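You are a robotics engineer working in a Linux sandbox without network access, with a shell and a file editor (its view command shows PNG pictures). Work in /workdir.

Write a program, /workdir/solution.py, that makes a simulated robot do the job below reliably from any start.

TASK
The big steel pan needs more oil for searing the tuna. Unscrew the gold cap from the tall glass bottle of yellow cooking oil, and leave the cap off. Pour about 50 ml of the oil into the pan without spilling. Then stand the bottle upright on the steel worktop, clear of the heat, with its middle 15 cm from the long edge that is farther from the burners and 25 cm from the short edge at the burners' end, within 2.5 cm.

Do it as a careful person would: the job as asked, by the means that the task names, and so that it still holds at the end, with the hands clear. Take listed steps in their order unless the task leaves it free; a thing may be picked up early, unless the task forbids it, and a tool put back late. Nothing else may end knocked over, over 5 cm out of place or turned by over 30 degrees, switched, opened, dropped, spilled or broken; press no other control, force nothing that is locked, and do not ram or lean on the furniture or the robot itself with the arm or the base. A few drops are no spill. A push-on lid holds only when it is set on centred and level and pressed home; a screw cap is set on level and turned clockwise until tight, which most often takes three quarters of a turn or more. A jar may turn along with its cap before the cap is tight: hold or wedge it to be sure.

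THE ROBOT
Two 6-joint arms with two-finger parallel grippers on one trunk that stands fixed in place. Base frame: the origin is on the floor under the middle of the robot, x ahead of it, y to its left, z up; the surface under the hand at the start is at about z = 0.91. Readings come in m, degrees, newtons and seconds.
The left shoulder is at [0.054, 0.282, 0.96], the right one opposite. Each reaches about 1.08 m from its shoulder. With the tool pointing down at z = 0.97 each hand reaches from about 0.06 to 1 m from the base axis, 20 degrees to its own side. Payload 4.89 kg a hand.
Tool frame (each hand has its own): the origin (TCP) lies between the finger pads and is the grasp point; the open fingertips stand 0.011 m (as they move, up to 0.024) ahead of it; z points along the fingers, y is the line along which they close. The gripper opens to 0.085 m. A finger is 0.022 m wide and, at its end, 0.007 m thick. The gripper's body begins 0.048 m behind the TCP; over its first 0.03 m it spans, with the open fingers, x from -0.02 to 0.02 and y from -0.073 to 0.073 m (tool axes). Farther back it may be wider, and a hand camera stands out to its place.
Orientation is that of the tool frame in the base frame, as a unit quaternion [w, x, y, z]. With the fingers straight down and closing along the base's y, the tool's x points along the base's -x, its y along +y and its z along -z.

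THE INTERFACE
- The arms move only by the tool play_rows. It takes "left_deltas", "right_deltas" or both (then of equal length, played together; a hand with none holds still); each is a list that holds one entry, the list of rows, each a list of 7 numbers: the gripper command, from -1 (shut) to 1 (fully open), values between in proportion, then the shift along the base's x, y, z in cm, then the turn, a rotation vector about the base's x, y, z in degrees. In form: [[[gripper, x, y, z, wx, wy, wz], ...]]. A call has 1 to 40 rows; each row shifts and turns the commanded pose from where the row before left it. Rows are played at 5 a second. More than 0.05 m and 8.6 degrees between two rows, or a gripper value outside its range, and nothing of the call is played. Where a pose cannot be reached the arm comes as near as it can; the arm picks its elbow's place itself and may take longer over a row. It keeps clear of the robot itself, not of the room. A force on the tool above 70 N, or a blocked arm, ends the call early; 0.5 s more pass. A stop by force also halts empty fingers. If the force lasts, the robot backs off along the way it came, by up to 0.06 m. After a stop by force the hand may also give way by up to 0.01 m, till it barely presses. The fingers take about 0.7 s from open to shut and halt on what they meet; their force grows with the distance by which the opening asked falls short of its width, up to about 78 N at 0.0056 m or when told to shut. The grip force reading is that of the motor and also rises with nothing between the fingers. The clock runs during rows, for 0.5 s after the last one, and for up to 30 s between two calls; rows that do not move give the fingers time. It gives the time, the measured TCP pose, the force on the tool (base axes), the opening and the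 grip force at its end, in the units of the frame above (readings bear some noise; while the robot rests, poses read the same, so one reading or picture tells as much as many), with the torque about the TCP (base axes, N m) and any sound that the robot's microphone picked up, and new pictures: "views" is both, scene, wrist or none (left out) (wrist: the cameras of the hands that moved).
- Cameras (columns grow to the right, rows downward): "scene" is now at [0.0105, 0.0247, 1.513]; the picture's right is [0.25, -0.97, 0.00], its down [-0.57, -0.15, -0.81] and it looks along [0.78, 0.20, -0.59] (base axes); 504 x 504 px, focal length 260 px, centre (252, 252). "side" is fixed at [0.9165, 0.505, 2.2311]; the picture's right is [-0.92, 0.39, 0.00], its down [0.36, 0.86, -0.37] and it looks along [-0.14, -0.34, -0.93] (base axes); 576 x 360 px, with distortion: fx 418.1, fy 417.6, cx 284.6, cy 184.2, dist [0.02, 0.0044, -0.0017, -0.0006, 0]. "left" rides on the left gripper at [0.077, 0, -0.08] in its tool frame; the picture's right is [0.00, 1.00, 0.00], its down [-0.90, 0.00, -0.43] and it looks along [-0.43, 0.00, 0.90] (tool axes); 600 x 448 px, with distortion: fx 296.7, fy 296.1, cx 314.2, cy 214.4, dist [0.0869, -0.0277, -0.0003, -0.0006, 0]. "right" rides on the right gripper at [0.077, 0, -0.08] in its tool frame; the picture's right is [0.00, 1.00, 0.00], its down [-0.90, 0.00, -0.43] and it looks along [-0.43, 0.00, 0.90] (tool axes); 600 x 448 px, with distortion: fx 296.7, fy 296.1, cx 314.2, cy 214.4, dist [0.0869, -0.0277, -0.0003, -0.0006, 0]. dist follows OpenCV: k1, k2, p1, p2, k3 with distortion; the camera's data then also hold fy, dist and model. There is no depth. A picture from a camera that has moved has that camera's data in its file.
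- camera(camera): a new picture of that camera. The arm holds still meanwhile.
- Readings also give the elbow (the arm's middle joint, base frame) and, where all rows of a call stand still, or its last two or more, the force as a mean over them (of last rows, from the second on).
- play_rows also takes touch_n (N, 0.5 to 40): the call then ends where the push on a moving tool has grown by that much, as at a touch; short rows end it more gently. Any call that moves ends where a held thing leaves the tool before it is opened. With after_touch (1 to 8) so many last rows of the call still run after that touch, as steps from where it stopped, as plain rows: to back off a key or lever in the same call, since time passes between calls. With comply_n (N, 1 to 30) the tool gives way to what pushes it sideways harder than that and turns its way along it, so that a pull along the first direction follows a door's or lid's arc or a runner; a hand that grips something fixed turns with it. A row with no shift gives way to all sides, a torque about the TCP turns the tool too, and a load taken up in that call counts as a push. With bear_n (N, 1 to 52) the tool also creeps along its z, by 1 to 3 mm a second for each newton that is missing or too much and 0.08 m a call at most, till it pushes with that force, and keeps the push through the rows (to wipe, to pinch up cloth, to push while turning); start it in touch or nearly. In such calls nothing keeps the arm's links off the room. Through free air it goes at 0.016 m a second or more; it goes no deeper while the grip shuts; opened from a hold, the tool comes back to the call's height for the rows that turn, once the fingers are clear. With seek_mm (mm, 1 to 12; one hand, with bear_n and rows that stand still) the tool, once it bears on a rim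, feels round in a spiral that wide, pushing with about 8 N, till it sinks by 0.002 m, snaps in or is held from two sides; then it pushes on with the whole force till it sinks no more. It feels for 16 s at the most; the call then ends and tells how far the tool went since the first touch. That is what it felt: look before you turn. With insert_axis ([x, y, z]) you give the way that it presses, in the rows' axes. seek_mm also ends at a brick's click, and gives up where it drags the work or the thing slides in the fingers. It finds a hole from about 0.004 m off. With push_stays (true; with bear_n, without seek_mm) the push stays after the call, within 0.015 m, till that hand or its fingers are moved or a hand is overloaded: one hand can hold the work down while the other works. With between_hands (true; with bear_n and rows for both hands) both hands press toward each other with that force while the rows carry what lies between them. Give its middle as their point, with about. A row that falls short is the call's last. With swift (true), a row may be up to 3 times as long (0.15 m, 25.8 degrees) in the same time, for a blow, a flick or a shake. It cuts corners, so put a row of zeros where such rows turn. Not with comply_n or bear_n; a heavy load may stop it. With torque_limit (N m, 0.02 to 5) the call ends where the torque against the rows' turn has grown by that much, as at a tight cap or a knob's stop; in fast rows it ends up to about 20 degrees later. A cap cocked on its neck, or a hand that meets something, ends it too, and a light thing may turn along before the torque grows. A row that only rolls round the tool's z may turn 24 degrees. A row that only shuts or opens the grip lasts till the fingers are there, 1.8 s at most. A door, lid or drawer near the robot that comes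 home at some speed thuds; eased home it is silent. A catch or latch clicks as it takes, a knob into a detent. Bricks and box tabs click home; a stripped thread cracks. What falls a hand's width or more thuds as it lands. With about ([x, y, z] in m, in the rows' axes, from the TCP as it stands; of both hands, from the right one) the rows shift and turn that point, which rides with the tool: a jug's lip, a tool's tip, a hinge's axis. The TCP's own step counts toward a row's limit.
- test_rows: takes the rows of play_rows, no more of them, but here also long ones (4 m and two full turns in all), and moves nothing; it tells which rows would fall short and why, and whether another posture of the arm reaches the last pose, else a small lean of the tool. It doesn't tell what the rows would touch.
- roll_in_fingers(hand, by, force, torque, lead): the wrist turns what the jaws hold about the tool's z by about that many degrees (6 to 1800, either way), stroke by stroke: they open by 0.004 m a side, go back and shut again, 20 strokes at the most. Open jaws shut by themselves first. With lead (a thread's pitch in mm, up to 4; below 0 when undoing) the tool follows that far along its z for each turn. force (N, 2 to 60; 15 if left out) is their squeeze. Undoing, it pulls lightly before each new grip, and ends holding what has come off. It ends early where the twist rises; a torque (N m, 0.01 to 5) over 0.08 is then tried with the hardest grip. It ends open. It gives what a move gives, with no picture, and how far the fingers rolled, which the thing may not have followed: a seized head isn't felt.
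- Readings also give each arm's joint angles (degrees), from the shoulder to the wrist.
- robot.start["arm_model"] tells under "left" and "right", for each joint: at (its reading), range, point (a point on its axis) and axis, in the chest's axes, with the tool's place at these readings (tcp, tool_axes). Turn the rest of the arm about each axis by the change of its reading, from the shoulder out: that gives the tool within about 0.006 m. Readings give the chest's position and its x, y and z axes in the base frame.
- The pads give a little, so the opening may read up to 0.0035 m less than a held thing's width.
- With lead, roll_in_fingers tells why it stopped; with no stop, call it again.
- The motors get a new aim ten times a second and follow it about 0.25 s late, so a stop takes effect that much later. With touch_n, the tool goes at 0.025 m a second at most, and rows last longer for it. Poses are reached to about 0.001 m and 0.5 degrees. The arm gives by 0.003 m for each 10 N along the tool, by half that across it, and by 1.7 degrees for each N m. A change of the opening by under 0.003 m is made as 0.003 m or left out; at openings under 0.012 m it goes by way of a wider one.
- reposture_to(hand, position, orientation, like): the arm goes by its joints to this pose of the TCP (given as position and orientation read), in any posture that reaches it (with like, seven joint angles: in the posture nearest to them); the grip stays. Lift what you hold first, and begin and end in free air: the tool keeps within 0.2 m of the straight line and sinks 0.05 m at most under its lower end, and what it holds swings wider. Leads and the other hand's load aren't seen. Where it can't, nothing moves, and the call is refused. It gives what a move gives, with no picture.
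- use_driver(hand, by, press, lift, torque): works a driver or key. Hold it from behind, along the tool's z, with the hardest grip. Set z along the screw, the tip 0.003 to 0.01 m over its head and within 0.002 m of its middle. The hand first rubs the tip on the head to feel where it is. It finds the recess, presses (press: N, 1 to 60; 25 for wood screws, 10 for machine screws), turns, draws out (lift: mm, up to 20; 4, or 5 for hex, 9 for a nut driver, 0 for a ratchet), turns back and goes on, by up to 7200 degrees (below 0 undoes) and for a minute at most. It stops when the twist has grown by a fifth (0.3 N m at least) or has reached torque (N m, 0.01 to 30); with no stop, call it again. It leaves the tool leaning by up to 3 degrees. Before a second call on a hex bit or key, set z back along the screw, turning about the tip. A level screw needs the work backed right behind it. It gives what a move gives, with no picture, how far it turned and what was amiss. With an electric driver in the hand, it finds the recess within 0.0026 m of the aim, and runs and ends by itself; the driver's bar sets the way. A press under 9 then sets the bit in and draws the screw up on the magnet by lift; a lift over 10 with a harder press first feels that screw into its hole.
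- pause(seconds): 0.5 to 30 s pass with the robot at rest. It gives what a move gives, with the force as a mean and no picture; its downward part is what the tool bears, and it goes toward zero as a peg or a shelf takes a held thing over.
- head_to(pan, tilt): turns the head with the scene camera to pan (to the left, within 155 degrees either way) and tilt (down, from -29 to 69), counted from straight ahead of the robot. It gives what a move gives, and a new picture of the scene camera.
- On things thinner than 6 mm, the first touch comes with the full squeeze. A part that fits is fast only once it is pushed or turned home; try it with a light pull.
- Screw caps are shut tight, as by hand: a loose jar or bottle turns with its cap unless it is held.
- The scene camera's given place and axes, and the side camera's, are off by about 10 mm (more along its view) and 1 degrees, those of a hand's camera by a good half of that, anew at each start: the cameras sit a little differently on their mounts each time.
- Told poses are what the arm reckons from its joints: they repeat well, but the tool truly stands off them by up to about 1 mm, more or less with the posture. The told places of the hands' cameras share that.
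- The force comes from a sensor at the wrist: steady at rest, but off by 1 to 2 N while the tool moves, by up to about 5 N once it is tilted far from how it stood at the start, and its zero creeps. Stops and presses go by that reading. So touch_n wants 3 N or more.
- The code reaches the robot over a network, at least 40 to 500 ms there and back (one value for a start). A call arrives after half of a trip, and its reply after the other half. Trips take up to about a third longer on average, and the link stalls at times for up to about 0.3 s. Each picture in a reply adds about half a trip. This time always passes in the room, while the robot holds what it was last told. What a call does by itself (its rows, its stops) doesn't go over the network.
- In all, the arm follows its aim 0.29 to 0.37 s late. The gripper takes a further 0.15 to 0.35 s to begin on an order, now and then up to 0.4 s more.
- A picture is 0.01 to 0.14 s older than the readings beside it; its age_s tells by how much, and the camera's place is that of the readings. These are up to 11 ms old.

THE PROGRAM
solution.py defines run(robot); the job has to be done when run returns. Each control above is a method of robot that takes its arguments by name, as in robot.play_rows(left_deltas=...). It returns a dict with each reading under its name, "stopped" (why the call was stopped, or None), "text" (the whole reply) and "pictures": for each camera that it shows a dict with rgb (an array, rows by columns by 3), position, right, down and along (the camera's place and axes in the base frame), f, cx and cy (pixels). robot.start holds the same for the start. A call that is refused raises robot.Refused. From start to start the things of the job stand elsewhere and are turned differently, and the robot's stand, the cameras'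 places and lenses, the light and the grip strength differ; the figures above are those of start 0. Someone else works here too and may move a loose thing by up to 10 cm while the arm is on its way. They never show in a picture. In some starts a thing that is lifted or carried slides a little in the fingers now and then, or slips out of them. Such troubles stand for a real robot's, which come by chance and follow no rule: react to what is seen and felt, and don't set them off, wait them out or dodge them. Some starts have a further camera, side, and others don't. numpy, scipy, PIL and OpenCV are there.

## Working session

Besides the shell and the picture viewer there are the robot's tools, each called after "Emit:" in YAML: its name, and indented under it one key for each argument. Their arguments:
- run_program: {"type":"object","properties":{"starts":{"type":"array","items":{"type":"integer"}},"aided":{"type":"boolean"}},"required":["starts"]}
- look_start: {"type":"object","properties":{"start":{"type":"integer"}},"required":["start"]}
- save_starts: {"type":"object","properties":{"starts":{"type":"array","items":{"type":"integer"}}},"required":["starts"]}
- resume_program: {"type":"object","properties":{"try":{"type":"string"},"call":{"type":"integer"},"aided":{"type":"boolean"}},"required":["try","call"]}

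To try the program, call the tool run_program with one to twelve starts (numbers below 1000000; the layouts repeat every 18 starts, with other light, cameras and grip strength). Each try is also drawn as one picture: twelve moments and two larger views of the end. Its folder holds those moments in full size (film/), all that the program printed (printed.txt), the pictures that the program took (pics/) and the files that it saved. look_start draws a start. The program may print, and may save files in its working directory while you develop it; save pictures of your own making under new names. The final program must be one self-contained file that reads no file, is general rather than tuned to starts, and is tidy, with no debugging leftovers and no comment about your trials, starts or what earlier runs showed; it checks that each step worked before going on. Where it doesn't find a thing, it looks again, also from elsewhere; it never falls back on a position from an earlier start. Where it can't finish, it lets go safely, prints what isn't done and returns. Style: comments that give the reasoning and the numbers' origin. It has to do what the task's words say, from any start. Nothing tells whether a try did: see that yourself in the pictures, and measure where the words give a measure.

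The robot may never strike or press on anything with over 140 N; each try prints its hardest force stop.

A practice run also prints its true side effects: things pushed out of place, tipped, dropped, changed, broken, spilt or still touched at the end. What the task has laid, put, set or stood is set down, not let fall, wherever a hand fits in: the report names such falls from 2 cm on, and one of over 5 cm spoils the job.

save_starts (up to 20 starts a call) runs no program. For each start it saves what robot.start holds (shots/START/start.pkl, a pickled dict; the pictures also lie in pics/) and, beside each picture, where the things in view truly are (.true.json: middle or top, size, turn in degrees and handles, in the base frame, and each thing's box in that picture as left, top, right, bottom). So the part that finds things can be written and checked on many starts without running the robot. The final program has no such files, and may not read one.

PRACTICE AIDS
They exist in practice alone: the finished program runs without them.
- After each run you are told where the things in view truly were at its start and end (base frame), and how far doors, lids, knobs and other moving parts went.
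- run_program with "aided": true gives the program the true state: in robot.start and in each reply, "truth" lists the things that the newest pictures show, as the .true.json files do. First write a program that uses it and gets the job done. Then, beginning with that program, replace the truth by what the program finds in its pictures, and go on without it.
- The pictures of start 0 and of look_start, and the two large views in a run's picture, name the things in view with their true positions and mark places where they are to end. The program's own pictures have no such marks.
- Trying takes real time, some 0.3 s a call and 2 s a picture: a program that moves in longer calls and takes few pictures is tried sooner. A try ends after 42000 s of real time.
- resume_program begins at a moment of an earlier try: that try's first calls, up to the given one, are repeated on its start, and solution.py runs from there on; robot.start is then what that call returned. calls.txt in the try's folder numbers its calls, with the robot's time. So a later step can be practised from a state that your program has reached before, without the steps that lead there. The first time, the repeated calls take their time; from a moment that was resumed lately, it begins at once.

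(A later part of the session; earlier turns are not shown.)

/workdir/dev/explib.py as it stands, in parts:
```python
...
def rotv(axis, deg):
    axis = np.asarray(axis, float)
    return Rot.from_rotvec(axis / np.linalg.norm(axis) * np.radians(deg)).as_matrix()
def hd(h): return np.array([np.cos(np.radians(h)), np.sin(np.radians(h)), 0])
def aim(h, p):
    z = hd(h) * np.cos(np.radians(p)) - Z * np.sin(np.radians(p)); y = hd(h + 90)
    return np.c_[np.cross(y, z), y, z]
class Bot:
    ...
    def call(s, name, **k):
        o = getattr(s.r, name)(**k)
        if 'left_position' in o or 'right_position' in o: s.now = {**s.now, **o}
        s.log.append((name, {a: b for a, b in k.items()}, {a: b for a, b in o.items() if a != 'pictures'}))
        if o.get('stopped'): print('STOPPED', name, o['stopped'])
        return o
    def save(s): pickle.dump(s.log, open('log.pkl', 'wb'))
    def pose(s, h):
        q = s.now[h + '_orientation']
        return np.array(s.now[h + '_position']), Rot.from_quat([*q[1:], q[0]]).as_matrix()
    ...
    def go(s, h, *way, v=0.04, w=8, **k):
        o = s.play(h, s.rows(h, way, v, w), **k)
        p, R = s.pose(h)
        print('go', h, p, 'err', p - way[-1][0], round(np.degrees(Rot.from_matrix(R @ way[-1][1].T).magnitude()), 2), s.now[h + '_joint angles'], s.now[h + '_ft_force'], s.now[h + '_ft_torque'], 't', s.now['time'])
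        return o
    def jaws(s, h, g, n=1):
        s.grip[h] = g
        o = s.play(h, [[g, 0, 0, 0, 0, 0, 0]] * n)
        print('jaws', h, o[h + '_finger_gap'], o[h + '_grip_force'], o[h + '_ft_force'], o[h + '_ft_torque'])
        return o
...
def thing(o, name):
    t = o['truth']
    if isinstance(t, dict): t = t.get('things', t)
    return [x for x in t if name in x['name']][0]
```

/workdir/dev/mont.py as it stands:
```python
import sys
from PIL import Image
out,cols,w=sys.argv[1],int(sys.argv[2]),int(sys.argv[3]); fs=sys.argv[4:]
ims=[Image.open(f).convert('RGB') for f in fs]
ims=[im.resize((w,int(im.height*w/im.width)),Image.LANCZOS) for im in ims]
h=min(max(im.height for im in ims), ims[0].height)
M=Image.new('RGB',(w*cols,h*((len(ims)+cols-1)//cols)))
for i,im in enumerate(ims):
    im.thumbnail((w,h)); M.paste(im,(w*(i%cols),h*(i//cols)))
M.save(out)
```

View /workdir/tmp/a.png

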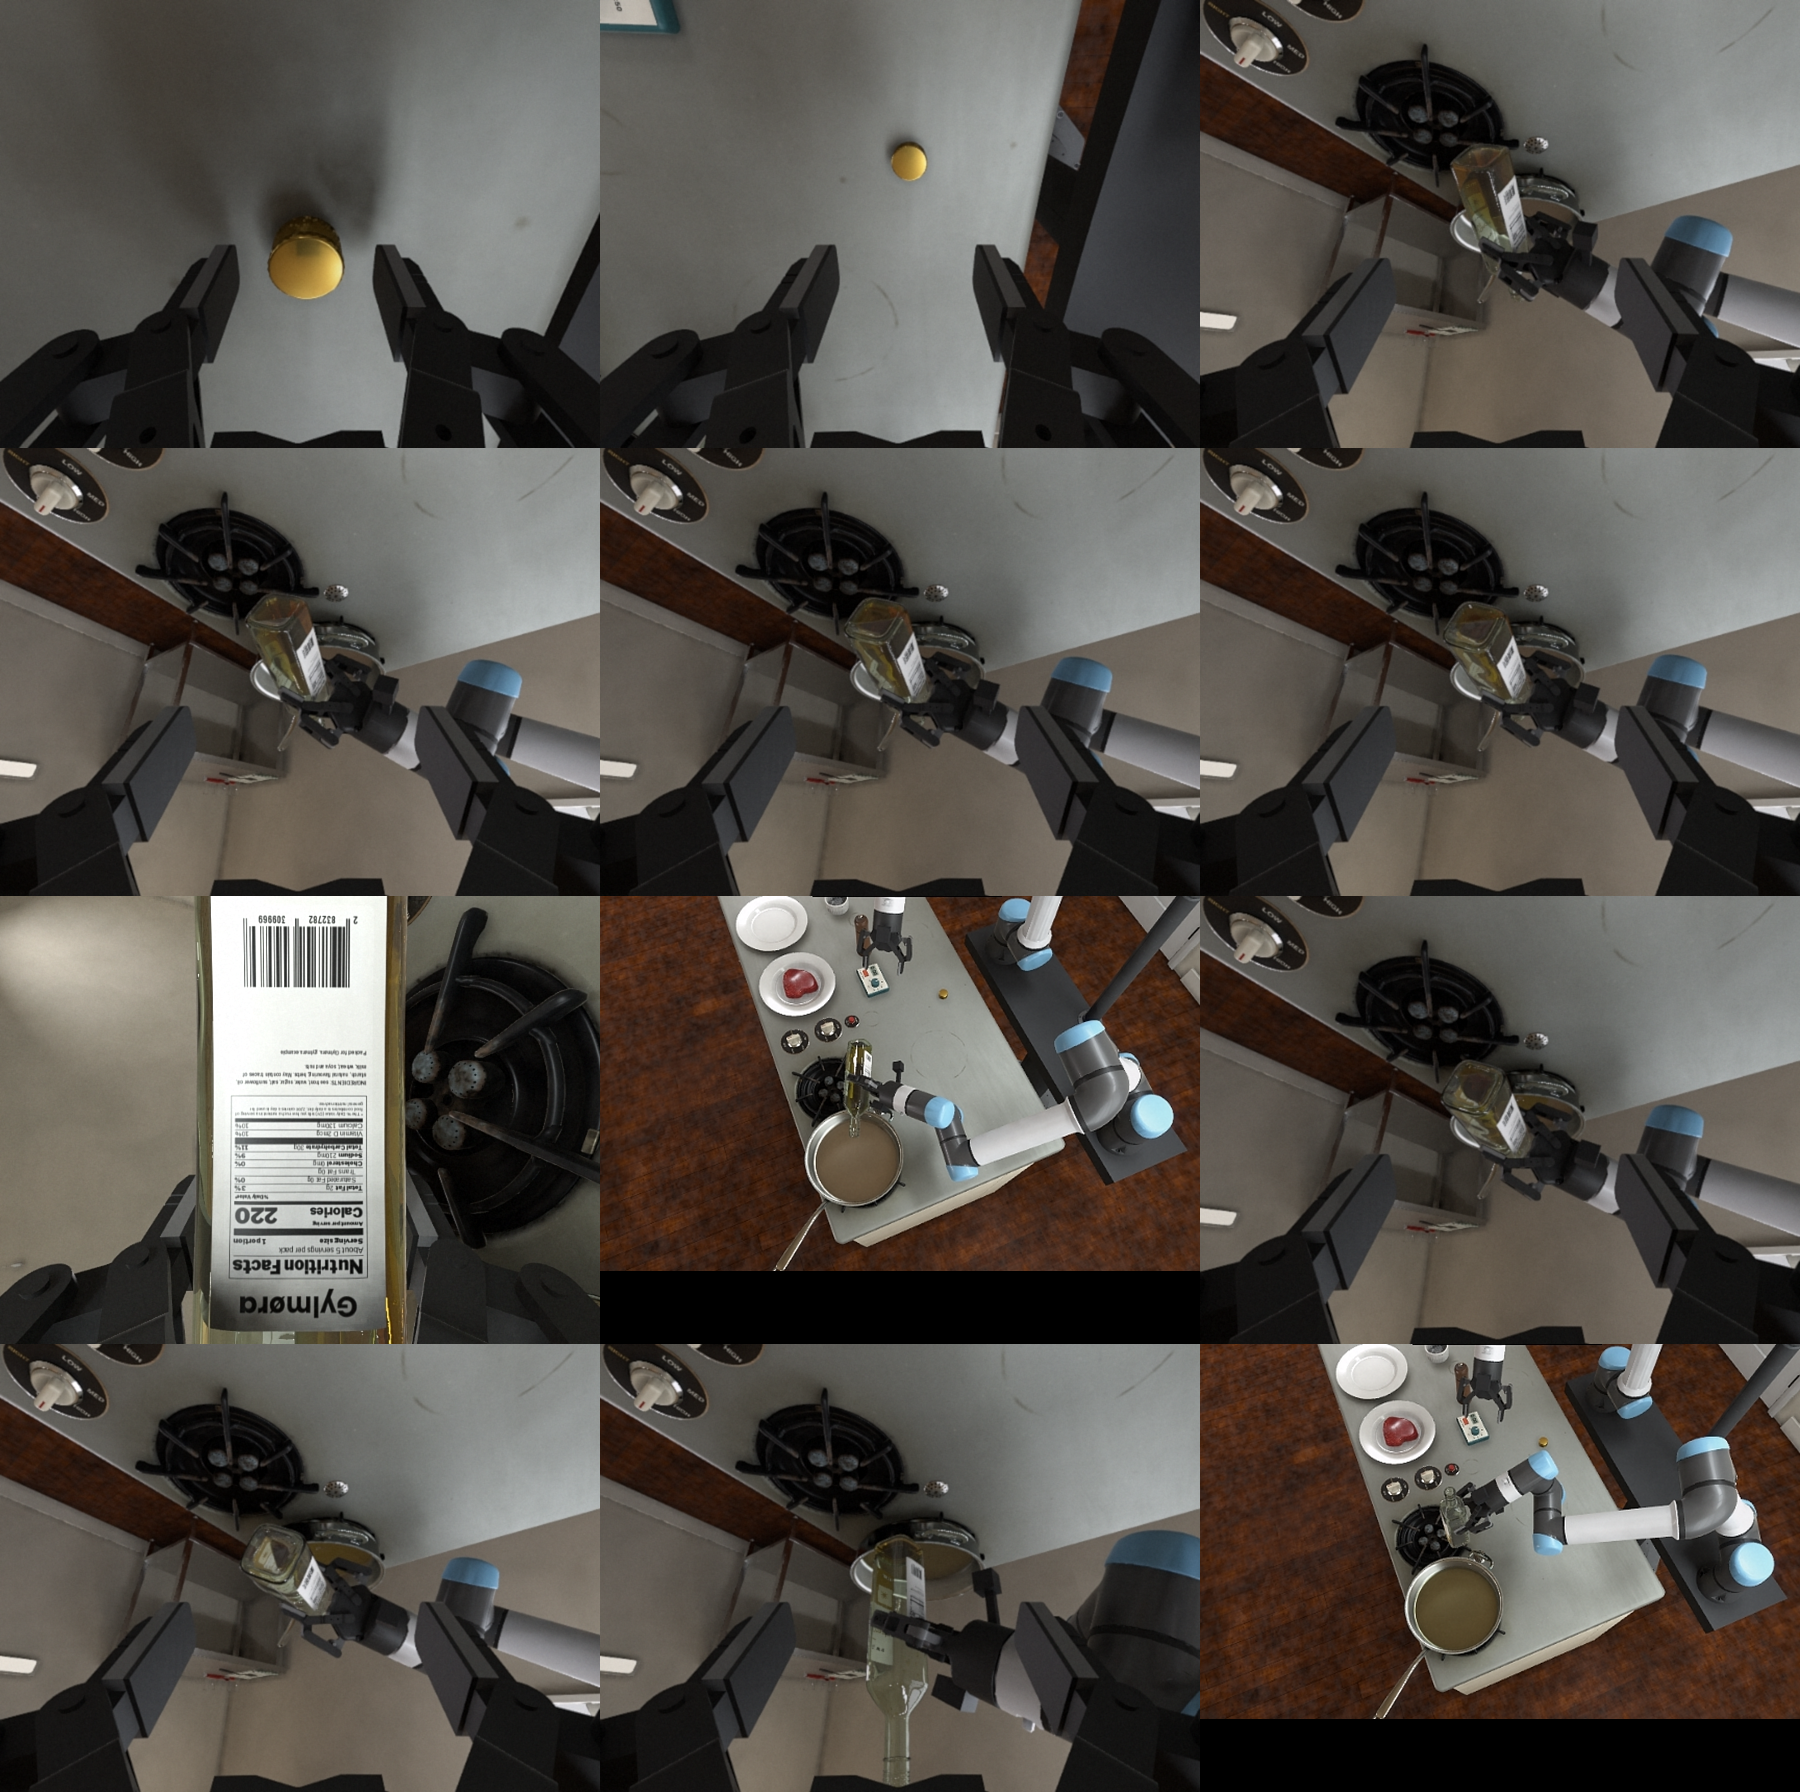

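```bash
cd /workdir; ls -l --time-style=full-iso runs/003_start0 solution.py | cut -c30-
cat > dev/kin.py <<'EOF'
import numpy as np
from explib import *
def ik(side, p, R):
    s = 1 if side == 'left' else -1
    B = np.array([0.06, 0.42 * s, 0.96]); wc = p - 0.242 * R[:, 2]; d = wc - B
    r = np.hypot(*d[:2])
    if r < 0.14: return None
    psi = np.arctan2(d[1], d[0]) + s * np.arcsin(0.134 / r)
    u = np.array([np.cos(psi), np.sin(psi), 0]); v = np.array([-u[1], u[0], 0])
    a = np.cross(R[:, 2], v); a /= np.linalg.norm(a)
    w1 = wc - 0.1 * a + s * 0.134 * v
    x, z = (w1 - B) @ u, w1[2] - B[2]
    c = (x * x + z * z - .425 ** 2 - .392 ** 2) / (2 * .425 * .392)
    if abs(c) > 1: return None
    q3 = np.arccos(c); q2 = np.arctan2(x, z) - np.arctan2(.392 * np.sin(q3), .425 + .392 * c)
    phi = np.arctan2(-a[2], a @ u); q4 = q2 + q3 - phi
    q5 = np.arccos(-s * R[:, 2] @ v)
    q6 = np.arctan2(s * a @ -R[:, 1], -a @ R[:, 0])
    return np.degrees([-s * psi, q2, q3, q4, q5, q6]).round(0), w1.round(3), wc.round(3)
if __name__ == '__main__':
    print(ik('left', np.array([0.5936, 0.0054, 1.0298]), aim(-57, 25)))
    for g in [(0.39, 0.2), (0.39, 0.1), (0.44, .15), (0.55, 0), (0.42, -0.05), (0.62, -0.28)]:
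        for h in (-100, -80, -60, -30, 0, 20, 40):
            print(g, h, *[ik('left', np.array([*g, 1.05]) - b * hd(h), aim(h, 25)) and ik('left', np.array([*g, 1.05]) - b * hd(h), aim(h, 25))[:2] for b in (0, 0.08)])
EOF
cd dev; python3 kin.py | sed -e 's/array//g' -e 's/  */ /g'
```

```text
 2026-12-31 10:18:03.452297620 +0000 solution.py



046 1970-01-01 00:00:00.000000000 +0000 calls.txt
096 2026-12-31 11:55:53.950178486 +0000 film
815 1970-01-01 00:00:00.000000000 +0000 film.png
313 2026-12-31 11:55:23.424684601 +0000 log.pkl
096 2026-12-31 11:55:23.410916591 +0000 pics
070 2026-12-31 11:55:21.036285323 +0000 printed.txt
447 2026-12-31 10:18:25.137205917 +0000 solution.py
(([ 13., 22., 120., 198., 51., -22.]), ([0.45 , 0.332, 1.048]), ([0.474, 0.189, 1.132]))
(0.39, 0.2) -100 (([ -21., -12., 124., 65., 39., -145.]), ([0.318, 0.517, 1.226])) (([ -31., -8., 120., 57., 47., -154.]), ([0.323, 0.579, 1.234]))
(0.39, 0.2) -80 (([ -27., -27., 137., 79., 30., -125.]), ([0.216, 0.498, 1.204])) (([ -43., -26., 133., 58., 40., -147.]), ([0.199, 0.549, 1.228]))
(0.39, 0.2) -60 (([-29., -44., 151., 108., 25., -88.]), ([0.128, 0.458, 1.15 ])) (([ -59., -52., 142., 44., 37., -142.]), ([0.09 , 0.469, 1.224]))
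(0.39, 0.2) -30 (([-10., -35., 163., 186., 54., -20.]), ([0.124, 0.432, 1.067])) None
(0.39, 0.2) 0 (([ 30., -10., 153., 205., 117., 14.]), ([0.197, 0.34 , 1.064])) (([ 45., -19., 157., 195., 130., 23.]), ([0.146, 0.334, 1.069]))
(0.39, 0.2) 20 (([ 42., -4., 144., 185., 143., 39.]), ([0.222, 0.272, 1.082])) (([ 57., -11., 144., 159., 152., 62.]), ([0.172, 0.246, 1.109]))
(0.39, 0.2) 40 (([ 46., -4., 133., 137., 155., 81.]), ([0.25 , 0.223, 1.138])) (([ 58., -4., 125., 105., 154., 108.]), ([0.223, 0.16 , 1.18 ]))
(0.39, 0.1) -100 (([ -5., -11., 128., 88., 29., -122.]), ([0.33 , 0.442, 1.2 ])) (([ -17., -10., 123., 70., 36., -140.]), ([0.334, 0.502, 1.222]))
(0.39, 0.1) -80 (([ -6., -19., 144., 133., 25., -81.]), ([0.24 , 0.439, 1.138])) (([ -24., -30., 140., 83., 28., -120.]), ([0.203, 0.482, 1.197]))
(0.39, 0.1) -60 (([ -1., -16., 153., 183., 38., -37.]), ([0.209, 0.423, 1.08 ])) (([-26., -56., 155., 107., 25., -81.]), ([0.092, 0.436, 1.138]))
(0.39, 0.1) -30 (([ 24., -7., 152., 210., 85., -2.]), ([0.217, 0.349, 1.062])) (([ 21., -27., 162., 200., 82., -4.]), ([0.139, 0.39 , 1.062]))
(0.39, 0.1) 0 (([ 48., 3., 141., 199., 132., 25.]), ([0.231, 0.232, 1.07 ])) (([ 60., -3., 144., 188., 142., 36.]), ([0.172, 0.226, 1.079]))
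(0.39, 0.1) 20 (([ 54., 5., 132., 167., 150., 55.]), ([0.241, 0.173, 1.101])) (([ 65., 1., 129., 140., 155., 78.]), ([0.189, 0.143, 1.134]))
(0.39, 0.1) 40 (([ 55., 6., 117., 113., 155., 101.]), ([0.275, 0.117, 1.17 ])) (([ 64., 9., 108., 90., 152., 121.]), ([0.242, 0.046, 1.198]))
(0.44, 0.15) -100 (([ -11., -4., 120., 78., 32., -133.]), ([0.375, 0.482, 1.214])) (([ -21., -2., 116., 66., 39., -145.]), ([0.381, 0.545, 1.227]))
(0.44, 0.15) -80 (([-14., -16., 137., 113., 25., -99.]), ([0.274, 0.473, 1.166])) (([ -28., -20., 133., 79., 31., -128.]), ([0.251, 0.523, 1.208]))
(0.44, 0.15) -60 (([-12., -16., 150., 168., 31., -52.]), ([0.221, 0.454, 1.097])) (([-33., -43., 149., 100., 25., -97.]), ([0.134, 0.468, 1.163]))
(0.44, 0.15) -30 (([ 8., -9., 153., 207., 70., -10.]), ([0.223, 0.398, 1.063])) (([ -7., -39., 164., 185., 57., -18.]), ([0.115, 0.427, 1.066]))
(0.44, 0.15) 0 (([ 34., 1., 144., 205., 120., 16.]), ([0.255, 0.289, 1.065])) (([ 45., -6., 149., 200., 130., 23.]), ([0.196, 0.284, 1.069]))
(0.44, 0.15) 20 (([ 43., 5., 135., 184., 144., 40.]), ([0.273, 0.222, 1.082])) (([ 55., 0., 136., 165., 151., 57.]), ([0.218, 0.196, 1.103]))
(0.44, 0.15) 40 (([ 46., 5., 124., 138., 155., 80.]), ([0.299, 0.173, 1.137])) (([ 56., 5., 117., 110., 154., 104.]), ([0.267, 0.113, 1.174]))
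(0.55, 0) -100 (([ 7., 16., 106., 116., 25., -96.]), ([0.507, 0.362, 1.162])) (([ -1., 14., 104., 96., 27., -115.]), ([0.507, 0.427, 1.19 ]))
(0.55, 0) -80 (([ 9., 16., 119., 169., 31., -51.]), ([0.45 , 0.361, 1.096])) (([ -1., 7., 125., 150., 26., -70.]), ([0.4 , 0.427, 1.121]))
(0.55, 0) -60 (([ 14., 16., 124., 196., 49., -24.]), ([0.417, 0.333, 1.069])) (([ 4., 6., 136., 192., 42., -32.]), ([0.347, 0.398, 1.075]))
(0.55, 0) -30 (([ 28., 17., 124., 206., 88., -1.]), ([0.385, 0.248, 1.062])) (([ 27., 8., 136., 209., 88., -1.]), ([0.315, 0.288, 1.062]))
(0.55, 0) 0 (([ 42., 22., 115., 195., 127., 21.]), ([0.38 , 0.135, 1.067])) (([ 49., 17., 122., 194., 133., 26.]), ([0.313, 0.132, 1.071]))
(0.55, 0) 20 (([ 47., 25., 105., 171., 146., 44.]), ([0.389, 0.072, 1.087])) (([ 54., 22., 108., 160., 151., 57.]), ([0.327, 0.046, 1.102]))
(0.55, 0) 40 (([ 48., 27., 93., 123., 155., 86.]), ([0.415, 0.023, 1.146])) (([ 55., 28., 87., 104., 154., 102.]), ([ 0.375, -0.036, 1.172]))
(0.42, -0.05) -100 (([ 16., 7., 123., 143., 26., -76.]), ([0.401, 0.322, 1.13 ])) (([ 6., 0., 123., 114., 25., -100.]), ([0.387, 0.388, 1.168]))
(0.42, -0.05) -80 (([ 19., 9., 131., 186., 38., -37.]), ([0.361, 0.315, 1.08 ])) (([ 7., -3., 140., 170., 30., -53.]), ([0.302, 0.389, 1.098]))
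(0.42, -0.05) -60 (([ 27., 9., 134., 204., 61., -15.]), ([0.329, 0.281, 1.065])) (([ 18., -2., 146., 202., 53., -21.]), ([0.262, 0.353, 1.067]))
(0.42, -0.05) -30 (([ 45., 13., 130., 207., 104., 6.]), ([0.294, 0.185, 1.062])) (([ 49., 5., 140., 209., 107., 8.]), ([0.233, 0.221, 1.063]))
(0.42, -0.05) 0 (([ 57., 19., 118., 186., 140., 34.]), ([0.278, 0.077, 1.077])) (([ 66., 15., 122., 177., 146., 44.]), ([0.213, 0.073, 1.087]))
(0.42, -0.05) 20 (([ 61., 20., 108., 147., 153., 68.]), ([0.284, 0.023, 1.119])) (([ 69., 18., 105., 126., 155., 87.]), ([ 0.227, -0.011, 1.148]))
(0.42, -0.05) 40 (([ 60., 24., 90., 93., 153., 114.]), ([ 0.323, -0.044, 1.189])) (([ 67., 29., 80., 76., 150., 127.]), ([ 0.282, -0.113, 1.206]))
(0.62, -0.28) -100 (([ 29., 48., 65., 148., 31., -51.]), ([0.651, 0.093, 1.095])) (([ 23., 41., 75., 142., 28., -61.]), ([0.641, 0.173, 1.109]))
(0.62, -0.28) -80 (([ 32., 45., 74., 174., 48., -25.]), ([0.604, 0.08 , 1.07 ])) (([ 27., 37., 89., 177., 43., -30.]), ([0.573, 0.162, 1.073]))
(0.62, -0.28) -60 (([ 37., 43., 79., 185., 69., -10.]), ([0.555, 0.044, 1.063])) (([ 34., 34., 95., 192., 67., -12.]), ([0.508, 0.116, 1.063]))
(0.62, -0.28) -30 (([ 47., 45., 75., 184., 105., 7.]), ([ 0.498, -0.047, 1.062])) (([ 49., 37., 90., 191., 107., 8.]), ([ 0.433, -0.009, 1.063]))
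(0.62, -0.28) 0 (([ 54., 53., 58., 163., 137., 30.]), ([ 0.473, -0.151, 1.074])) (([ 59., 48., 68., 163., 141., 35.]), ([ 0.401, -0.154, 1.078]))
(0.62, -0.28) 20 (([ 56., 59., 41., 127., 152., 60.]), ([ 0.476, -0.206, 1.107])) (([ 62., 57., 43., 117., 154., 71.]), ([ 0.412, -0.235, 1.123]))
(0.62, -0.28) 40 None None
```

```bash
cd /workdir && for r in 002 003; do find runs/${r}_start0 -type f \( -name '*.png' -o -name '*.py' -o -name '*.txt' \) -printf '%CT %TT %p\n' | sort | cut -c1-8,20-28,39- ; done | grep -v film/; sed -n 17,30p runs/003_start0/calls.txt | tr '\n' ';'; uptime; ps aux --sort=-%cpu | head -5 | cut -c1-150
```

```text
10:12:51 10:12:510 runs/002_start0/solution.py
10:12:52 00:00:000 runs/002_start0/pics/000_scene.png
10:12:52 00:00:000 runs/002_start0/pics/000_right.png
10:12:52 00:00:000 runs/002_start0/pics/000_left.png
10:12:52 00:00:000 runs/002_start0/pics/000_side.png
10:12:56 00:00:000 runs/002_start0/pics/002_left.png
10:12:56 00:00:000 runs/002_start0/pics/003_scene.png
10:13:01 00:00:000 runs/002_start0/pics/006_left.png
10:13:09 00:00:000 runs/002_start0/pics/010_right.png
10:13:12 00:00:000 runs/002_start0/pics/012_right.png
10:13:19 00:00:000 runs/002_start0/pics/015_right.png
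10:14:01 00:00:000 runs/002_start0/pics/018_right.png
10:14:02 00:00:000 runs/002_start0/pics/019_scene.png
10:14:04 10:14:040 runs/002_start0/printed.txt
10:14:26 00:00:000 runs/002_start0/film.png
10:14:26 00:00:000 runs/002_start0/calls.txt
10:18:25 10:18:250 runs/003_start0/solution.py
10:19:48 00:00:000 runs/003_start0/pics/027_right.png
10:19:52 00:00:000 runs/003_start0/pics/030_right.png
10:21:37 00:00:000 runs/003_start0/pics/066_right.png
10:22:24 00:00:000 runs/003_start0/pics/086_right.png
10:23:45 00:00:000 runs/003_start0/pics/098_right.png
10:26:40 00:00:000 runs/003_start0/pics/106_right.png
10:26:41 00:00:000 runs/003_start0/pics/107_scene.png
10:26:42 00:00:000 runs/003_start0/pics/108_left.png
10:26:44 00:00:000 runs/003_start0/pics/109_side.png
10:50:44 00:00:000 runs/003_start0/pics/117_right.png
11:23:02 00:00:000 runs/003_start0/pics/125_right.png
11:55:21 11:55:210 runs/003_start0/printed.txt
11:55:22 00:00:000 runs/003_start0/pics/139_right.png
11:55:23 00:00:000 runs/003_start0/pics/140_side.png
11:55:53 00:00:000 runs/003_start0/calls.txt
11:55:53 00:00:000 runs/003_start0/film.png
17 51.8 s play_rows;18 56.8 s play_rows;19 58.5 s play_rows;20 60.0 s play_rows;21 60.4 s camera;22 62.2 s play_rows;23 62.5 s camera;24 64.3 s play_rows;25 67.0 s play_rows;26 68.7 s play_rows;27 70.0 s pause;28 71.3 s pause;29 72.7 s pause;30 73.9 s pause; 11:57:43 up  1:58,  0 users,  load average: 0.03, 0.02, 0.00
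USER       PID %CPU %MEM    VSZ   RSS TTY      STAT START   TIME COMMAND
root         1  0.2  0.3  64536 12724 ?        S<Ll 09:58   0:16 /process_api --firecracker-init --addr 0.0.0.0:2024 --max-ws-buffer-size 32768 --bloc
root      1152  0.1  0.0      0     0 ?        I    11:55   0:00 [kdamond.0]
root       381  0.0  0.0      0     0 ?        I    09:58   0:00 [kworker/0:2-events]
```

```bash
cd /workdir
python3 dev/mont.py tmp/a.png 3 600 runs/002_start0/pics/{002_left,006_left,010_right,012_right,015_right}.png runs/003_start0/pics/139_right.png
```

```text
(no output)
```

View /workdir/tmp/a.png

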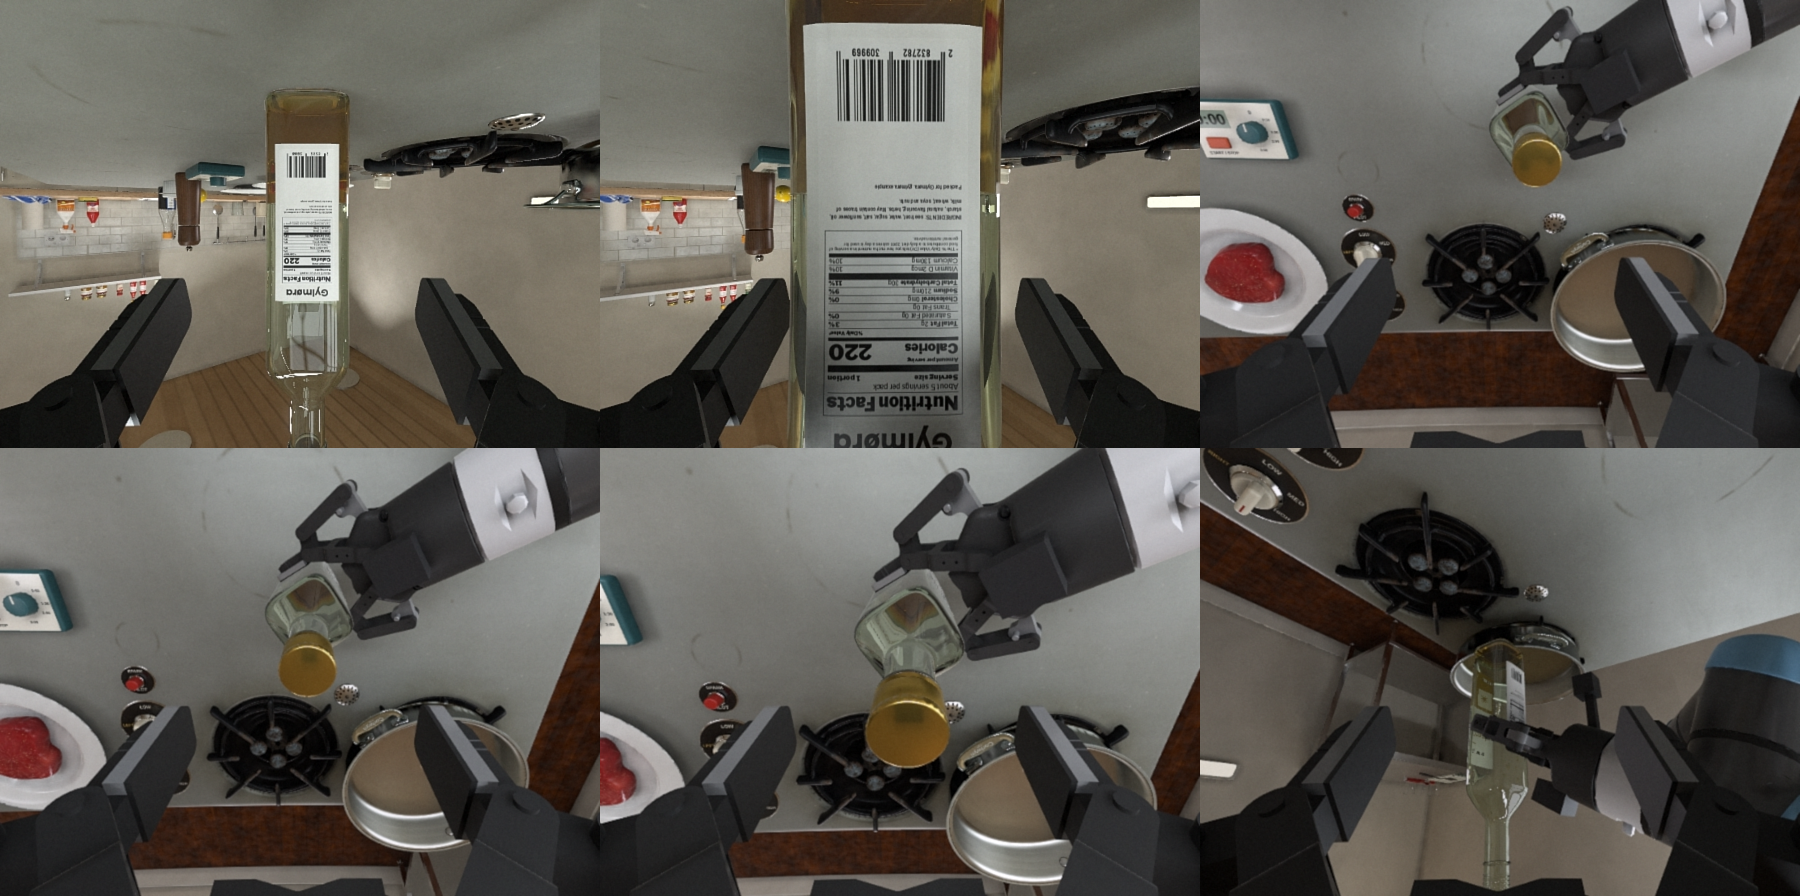

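```bash
cd /workdir && grep STOPPED runs/003_start0/printed.txt; cat > dev/e3.py <<'EOF'
def run(robot):
    b = Bot(robot); b.pics = []
    try: main(b)
    finally:
        b.save(); pickle.dump(b.pics, open('views.pkl', 'wb'))
def main(b):
    def pic(c, tag):
        o = b.pic(c); b.pics.append((tag, c, o['pictures'][c], o.get('truth'), {k: v for k, v in b.now.items() if k not in ('pictures', 'truth', 'text', 'arm_model')})); return o
    def bottle(o):
        t = thing(o, 'bottle'); c = np.array(t['centre']); c[2] = 0.91; print('bottle', t['centre'], t['yaw'], t['tilt']); return c, t['yaw']
    D = aim(0, 90)
    strip = thing(b.now, 'strip')['top']; goal = np.array([strip[0] + 0.02, strip[1] + 0.53, 0.91])
    b.go('right', ([0.33, -0.42, 1.33], D)); b.go('left', ([0.38, 0.27, 1.33], D))
    b.call('head_to', pan=-5, tilt=35)
    o = pic('scene', 'survey'); pic('left', 'survey'); pic('right', 'survey')
    c, yaw = bottle(o)
    def above(c, tag):
        d = c[:2] - [0.06, -0.42]; r = np.linalg.norm(d); rad = np.degrees(np.arctan2(d[1], d[0]))
        p = [*(np.array([0.06, -0.42]) + d / r * min(r, 0.70)), 1.27]
        for s in (90, -90):
            if s == 90: b.go('right', (p, aim(rad, 90)), (p, aim(rad + s, 90)))
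            else: b.go('right', (p, aim(rad, 90)), (p, aim(rad + s, 90)))
            o = pic('right', tag + str(s))
        return o
    for attempt in range(3):
        c1, yaw = bottle(above(c, 'top'))
        if np.linalg.norm(c1 - c) > 0.01: c = c1; print('MOVED while right went'); continue
        d = c[:2] - [0.06, 0.42]; nat = np.degrees(np.arctan2(d[1], d[0]) + np.arcsin(0.134 / np.linalg.norm(d)))
        h = nat + (yaw - nat + 45) % 90 - 45
        R = aim(h, 25); g = c + Z * 0.125 - hd(h) * 0.004
        pre = g - hd(h) * 0.10
        b.go('left', ([*pre[:2] - hd(h)[:2] * 0.03, 1.13], R), (pre, R))
        pic('left', 'pre'); c1, _ = bottle(pic('right', 'pre'))
        if np.linalg.norm(c1 - c) > 0.004: c = c1; print('MOVED while left went'); b.go('left', ([0.4, 0.2, 1.25], aim(-20, 50))); continue
        b.go('left', (g, R), touch_n=5)
        c1, _ = bottle(pic('right', 'in'))
        if np.linalg.norm(c1 - c) > 0.004: c = c1; print('MOVED while left went in'); b.go('left', (pre, R), ([0.4, 0.2, 1.25], aim(-20, 50))); continue
        break
    b.jaws('left', -1); pic('left', 'held'); bottle(pic('right', 'held'))
    st = np.array([0.55, -0.02, 0.91]); hs = -60; Rs = aim(hs, 25); gs = st + Z * 0.125 - hd(hs) * 0.004
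    b.go('left', (g + Z * 0.015, R), v=0.01); b.go('left', (gs + Z * 0.015, Rs), v=0.015, w=4)
    b.go('left', (gs - Z * 0.01, Rs), touch_n=5, v=0.003)
    o = above(st, 'st'); l = np.array(thing(o, 'lid')['centre']); bottle(o); pic('left', 'st')
    _, Rr = b.pose('right')
    b.go('right', ([l[0], l[1], 1.24], aim(20, 90))); b.go('right', ([l[0], l[1], 1.204], aim(20, 90)), touch_n=5)
    o = b.call('roll_in_fingers', hand='right', by=-900, force=40, torque=2.0, lead=-3); print(o['fingers rolled'], o['strokes'], o['right_finger_gap'], o['right_joint angles'])
    b.grip['right'] = -1
    p, R = b.pose('right'); b.go('right', (p + Z * 0.05, R), v=0.01); pic('right', 'capoff')
    q6 = b.now['right_joint angles'][6]; Rm = rotv(Z, q6 / 2) @ R; Re = rotv(Z, q6) @ R
    b.go('right', ([0.47, -0.14, 1.26], Rm), ([0.40, -0.28, 1.25], Re), ([0.40, -0.28, 0.96], Re))
    b.go('right', ([0.40, -0.28, 0.92], Re), touch_n=4, v=0.003)
    b.jaws('right', 1); b.go('right', ([0.40, -0.28, 1.15], Re)); pic('right', 'capdown')
    for hh in (75, 30):
        b.go('right', (st + Z * 0.12 - hd(hh) * 0.12, aim(hh, 25))); pic('right', 'gauge%d' % hh)
    pic('left', 'gauge')
    b.go('right', ([0.45, -0.2, 1.2], aim(40, 55)), ([0.62, -0.2, 1.3], aim(55, 75))); o = pic('right', 'pan'); pic('scene', 'pan')
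    t = thing(o, 'pan'); pan = np.array(t['centre']) - 0.095 * hd(t['yaw']); print(t)
    b.go('right', ([0.42, -0.35, 1.3], D))
    p, R = b.pose('left'); mouth = R.T @ (st + Z * 0.288 - p)
    U = aim(-50, 25); d = 15; k = hd(d + 90)
    M = np.array([*pan[:2], 1.085]) - 0.03 * hd(d)
    q = M - rotv(k, 90) @ U @ mouth
    b.go('left', (p + Z * 0.07, R), ([q[0] - 0.08, q[1] - 0.02, 1.11], U), v=0.015); pic('left', 'air'); bottle(pic('scene', 'air'))
    b.go('left', ([q[0], q[1], 1.10], rotv(k, 65) @ U), w=4); pic('left', 'tilt'); bottle(pic('scene', 'tilt'))
    if 'side' in b.r.start['pictures']: pic('side', 'tilt')
    b.go('left', ([q[0] - 0.08, q[1] - 0.02, 1.11], U), w=4); pic('left', 'air2'); bottle(pic('scene', 'air2'))
    hg = 10; Rg = aim(hg, 25); gg = goal + Z * 0.125 - hd(hg) * 0.004
    b.go('left', ([0.55, 0.1, 1.1], aim(-10, 25)), (gg + Z * 0.04, Rg), v=0.015, w=4); b.go('left', (gg - Z * 0.01, Rg), touch_n=5, v=0.003)
    b.jaws('left', 1); p, R = b.pose('left')
    b.go('left', (p - hd(hg) * 0.08, Rg), v=0.01); bottle(pic('left', 'end'))
    b.go('left', (p - hd(hg) * 0.08 + Z * 0.25, Rg), v=0.03); pic('scene', 'end')
    print([(e[2]['time'], e[2]['sound']) for e in b.log if e[2].get('sound')])
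EOF
cat dev/explib.py dev/e3.py > solution.py
```

```text
STOPPED play_rows stopped in row 1 (right hand): the force on the tool changed by as much as was asked; the commanded pose now lies on the row's line, as far along as the tool got
```

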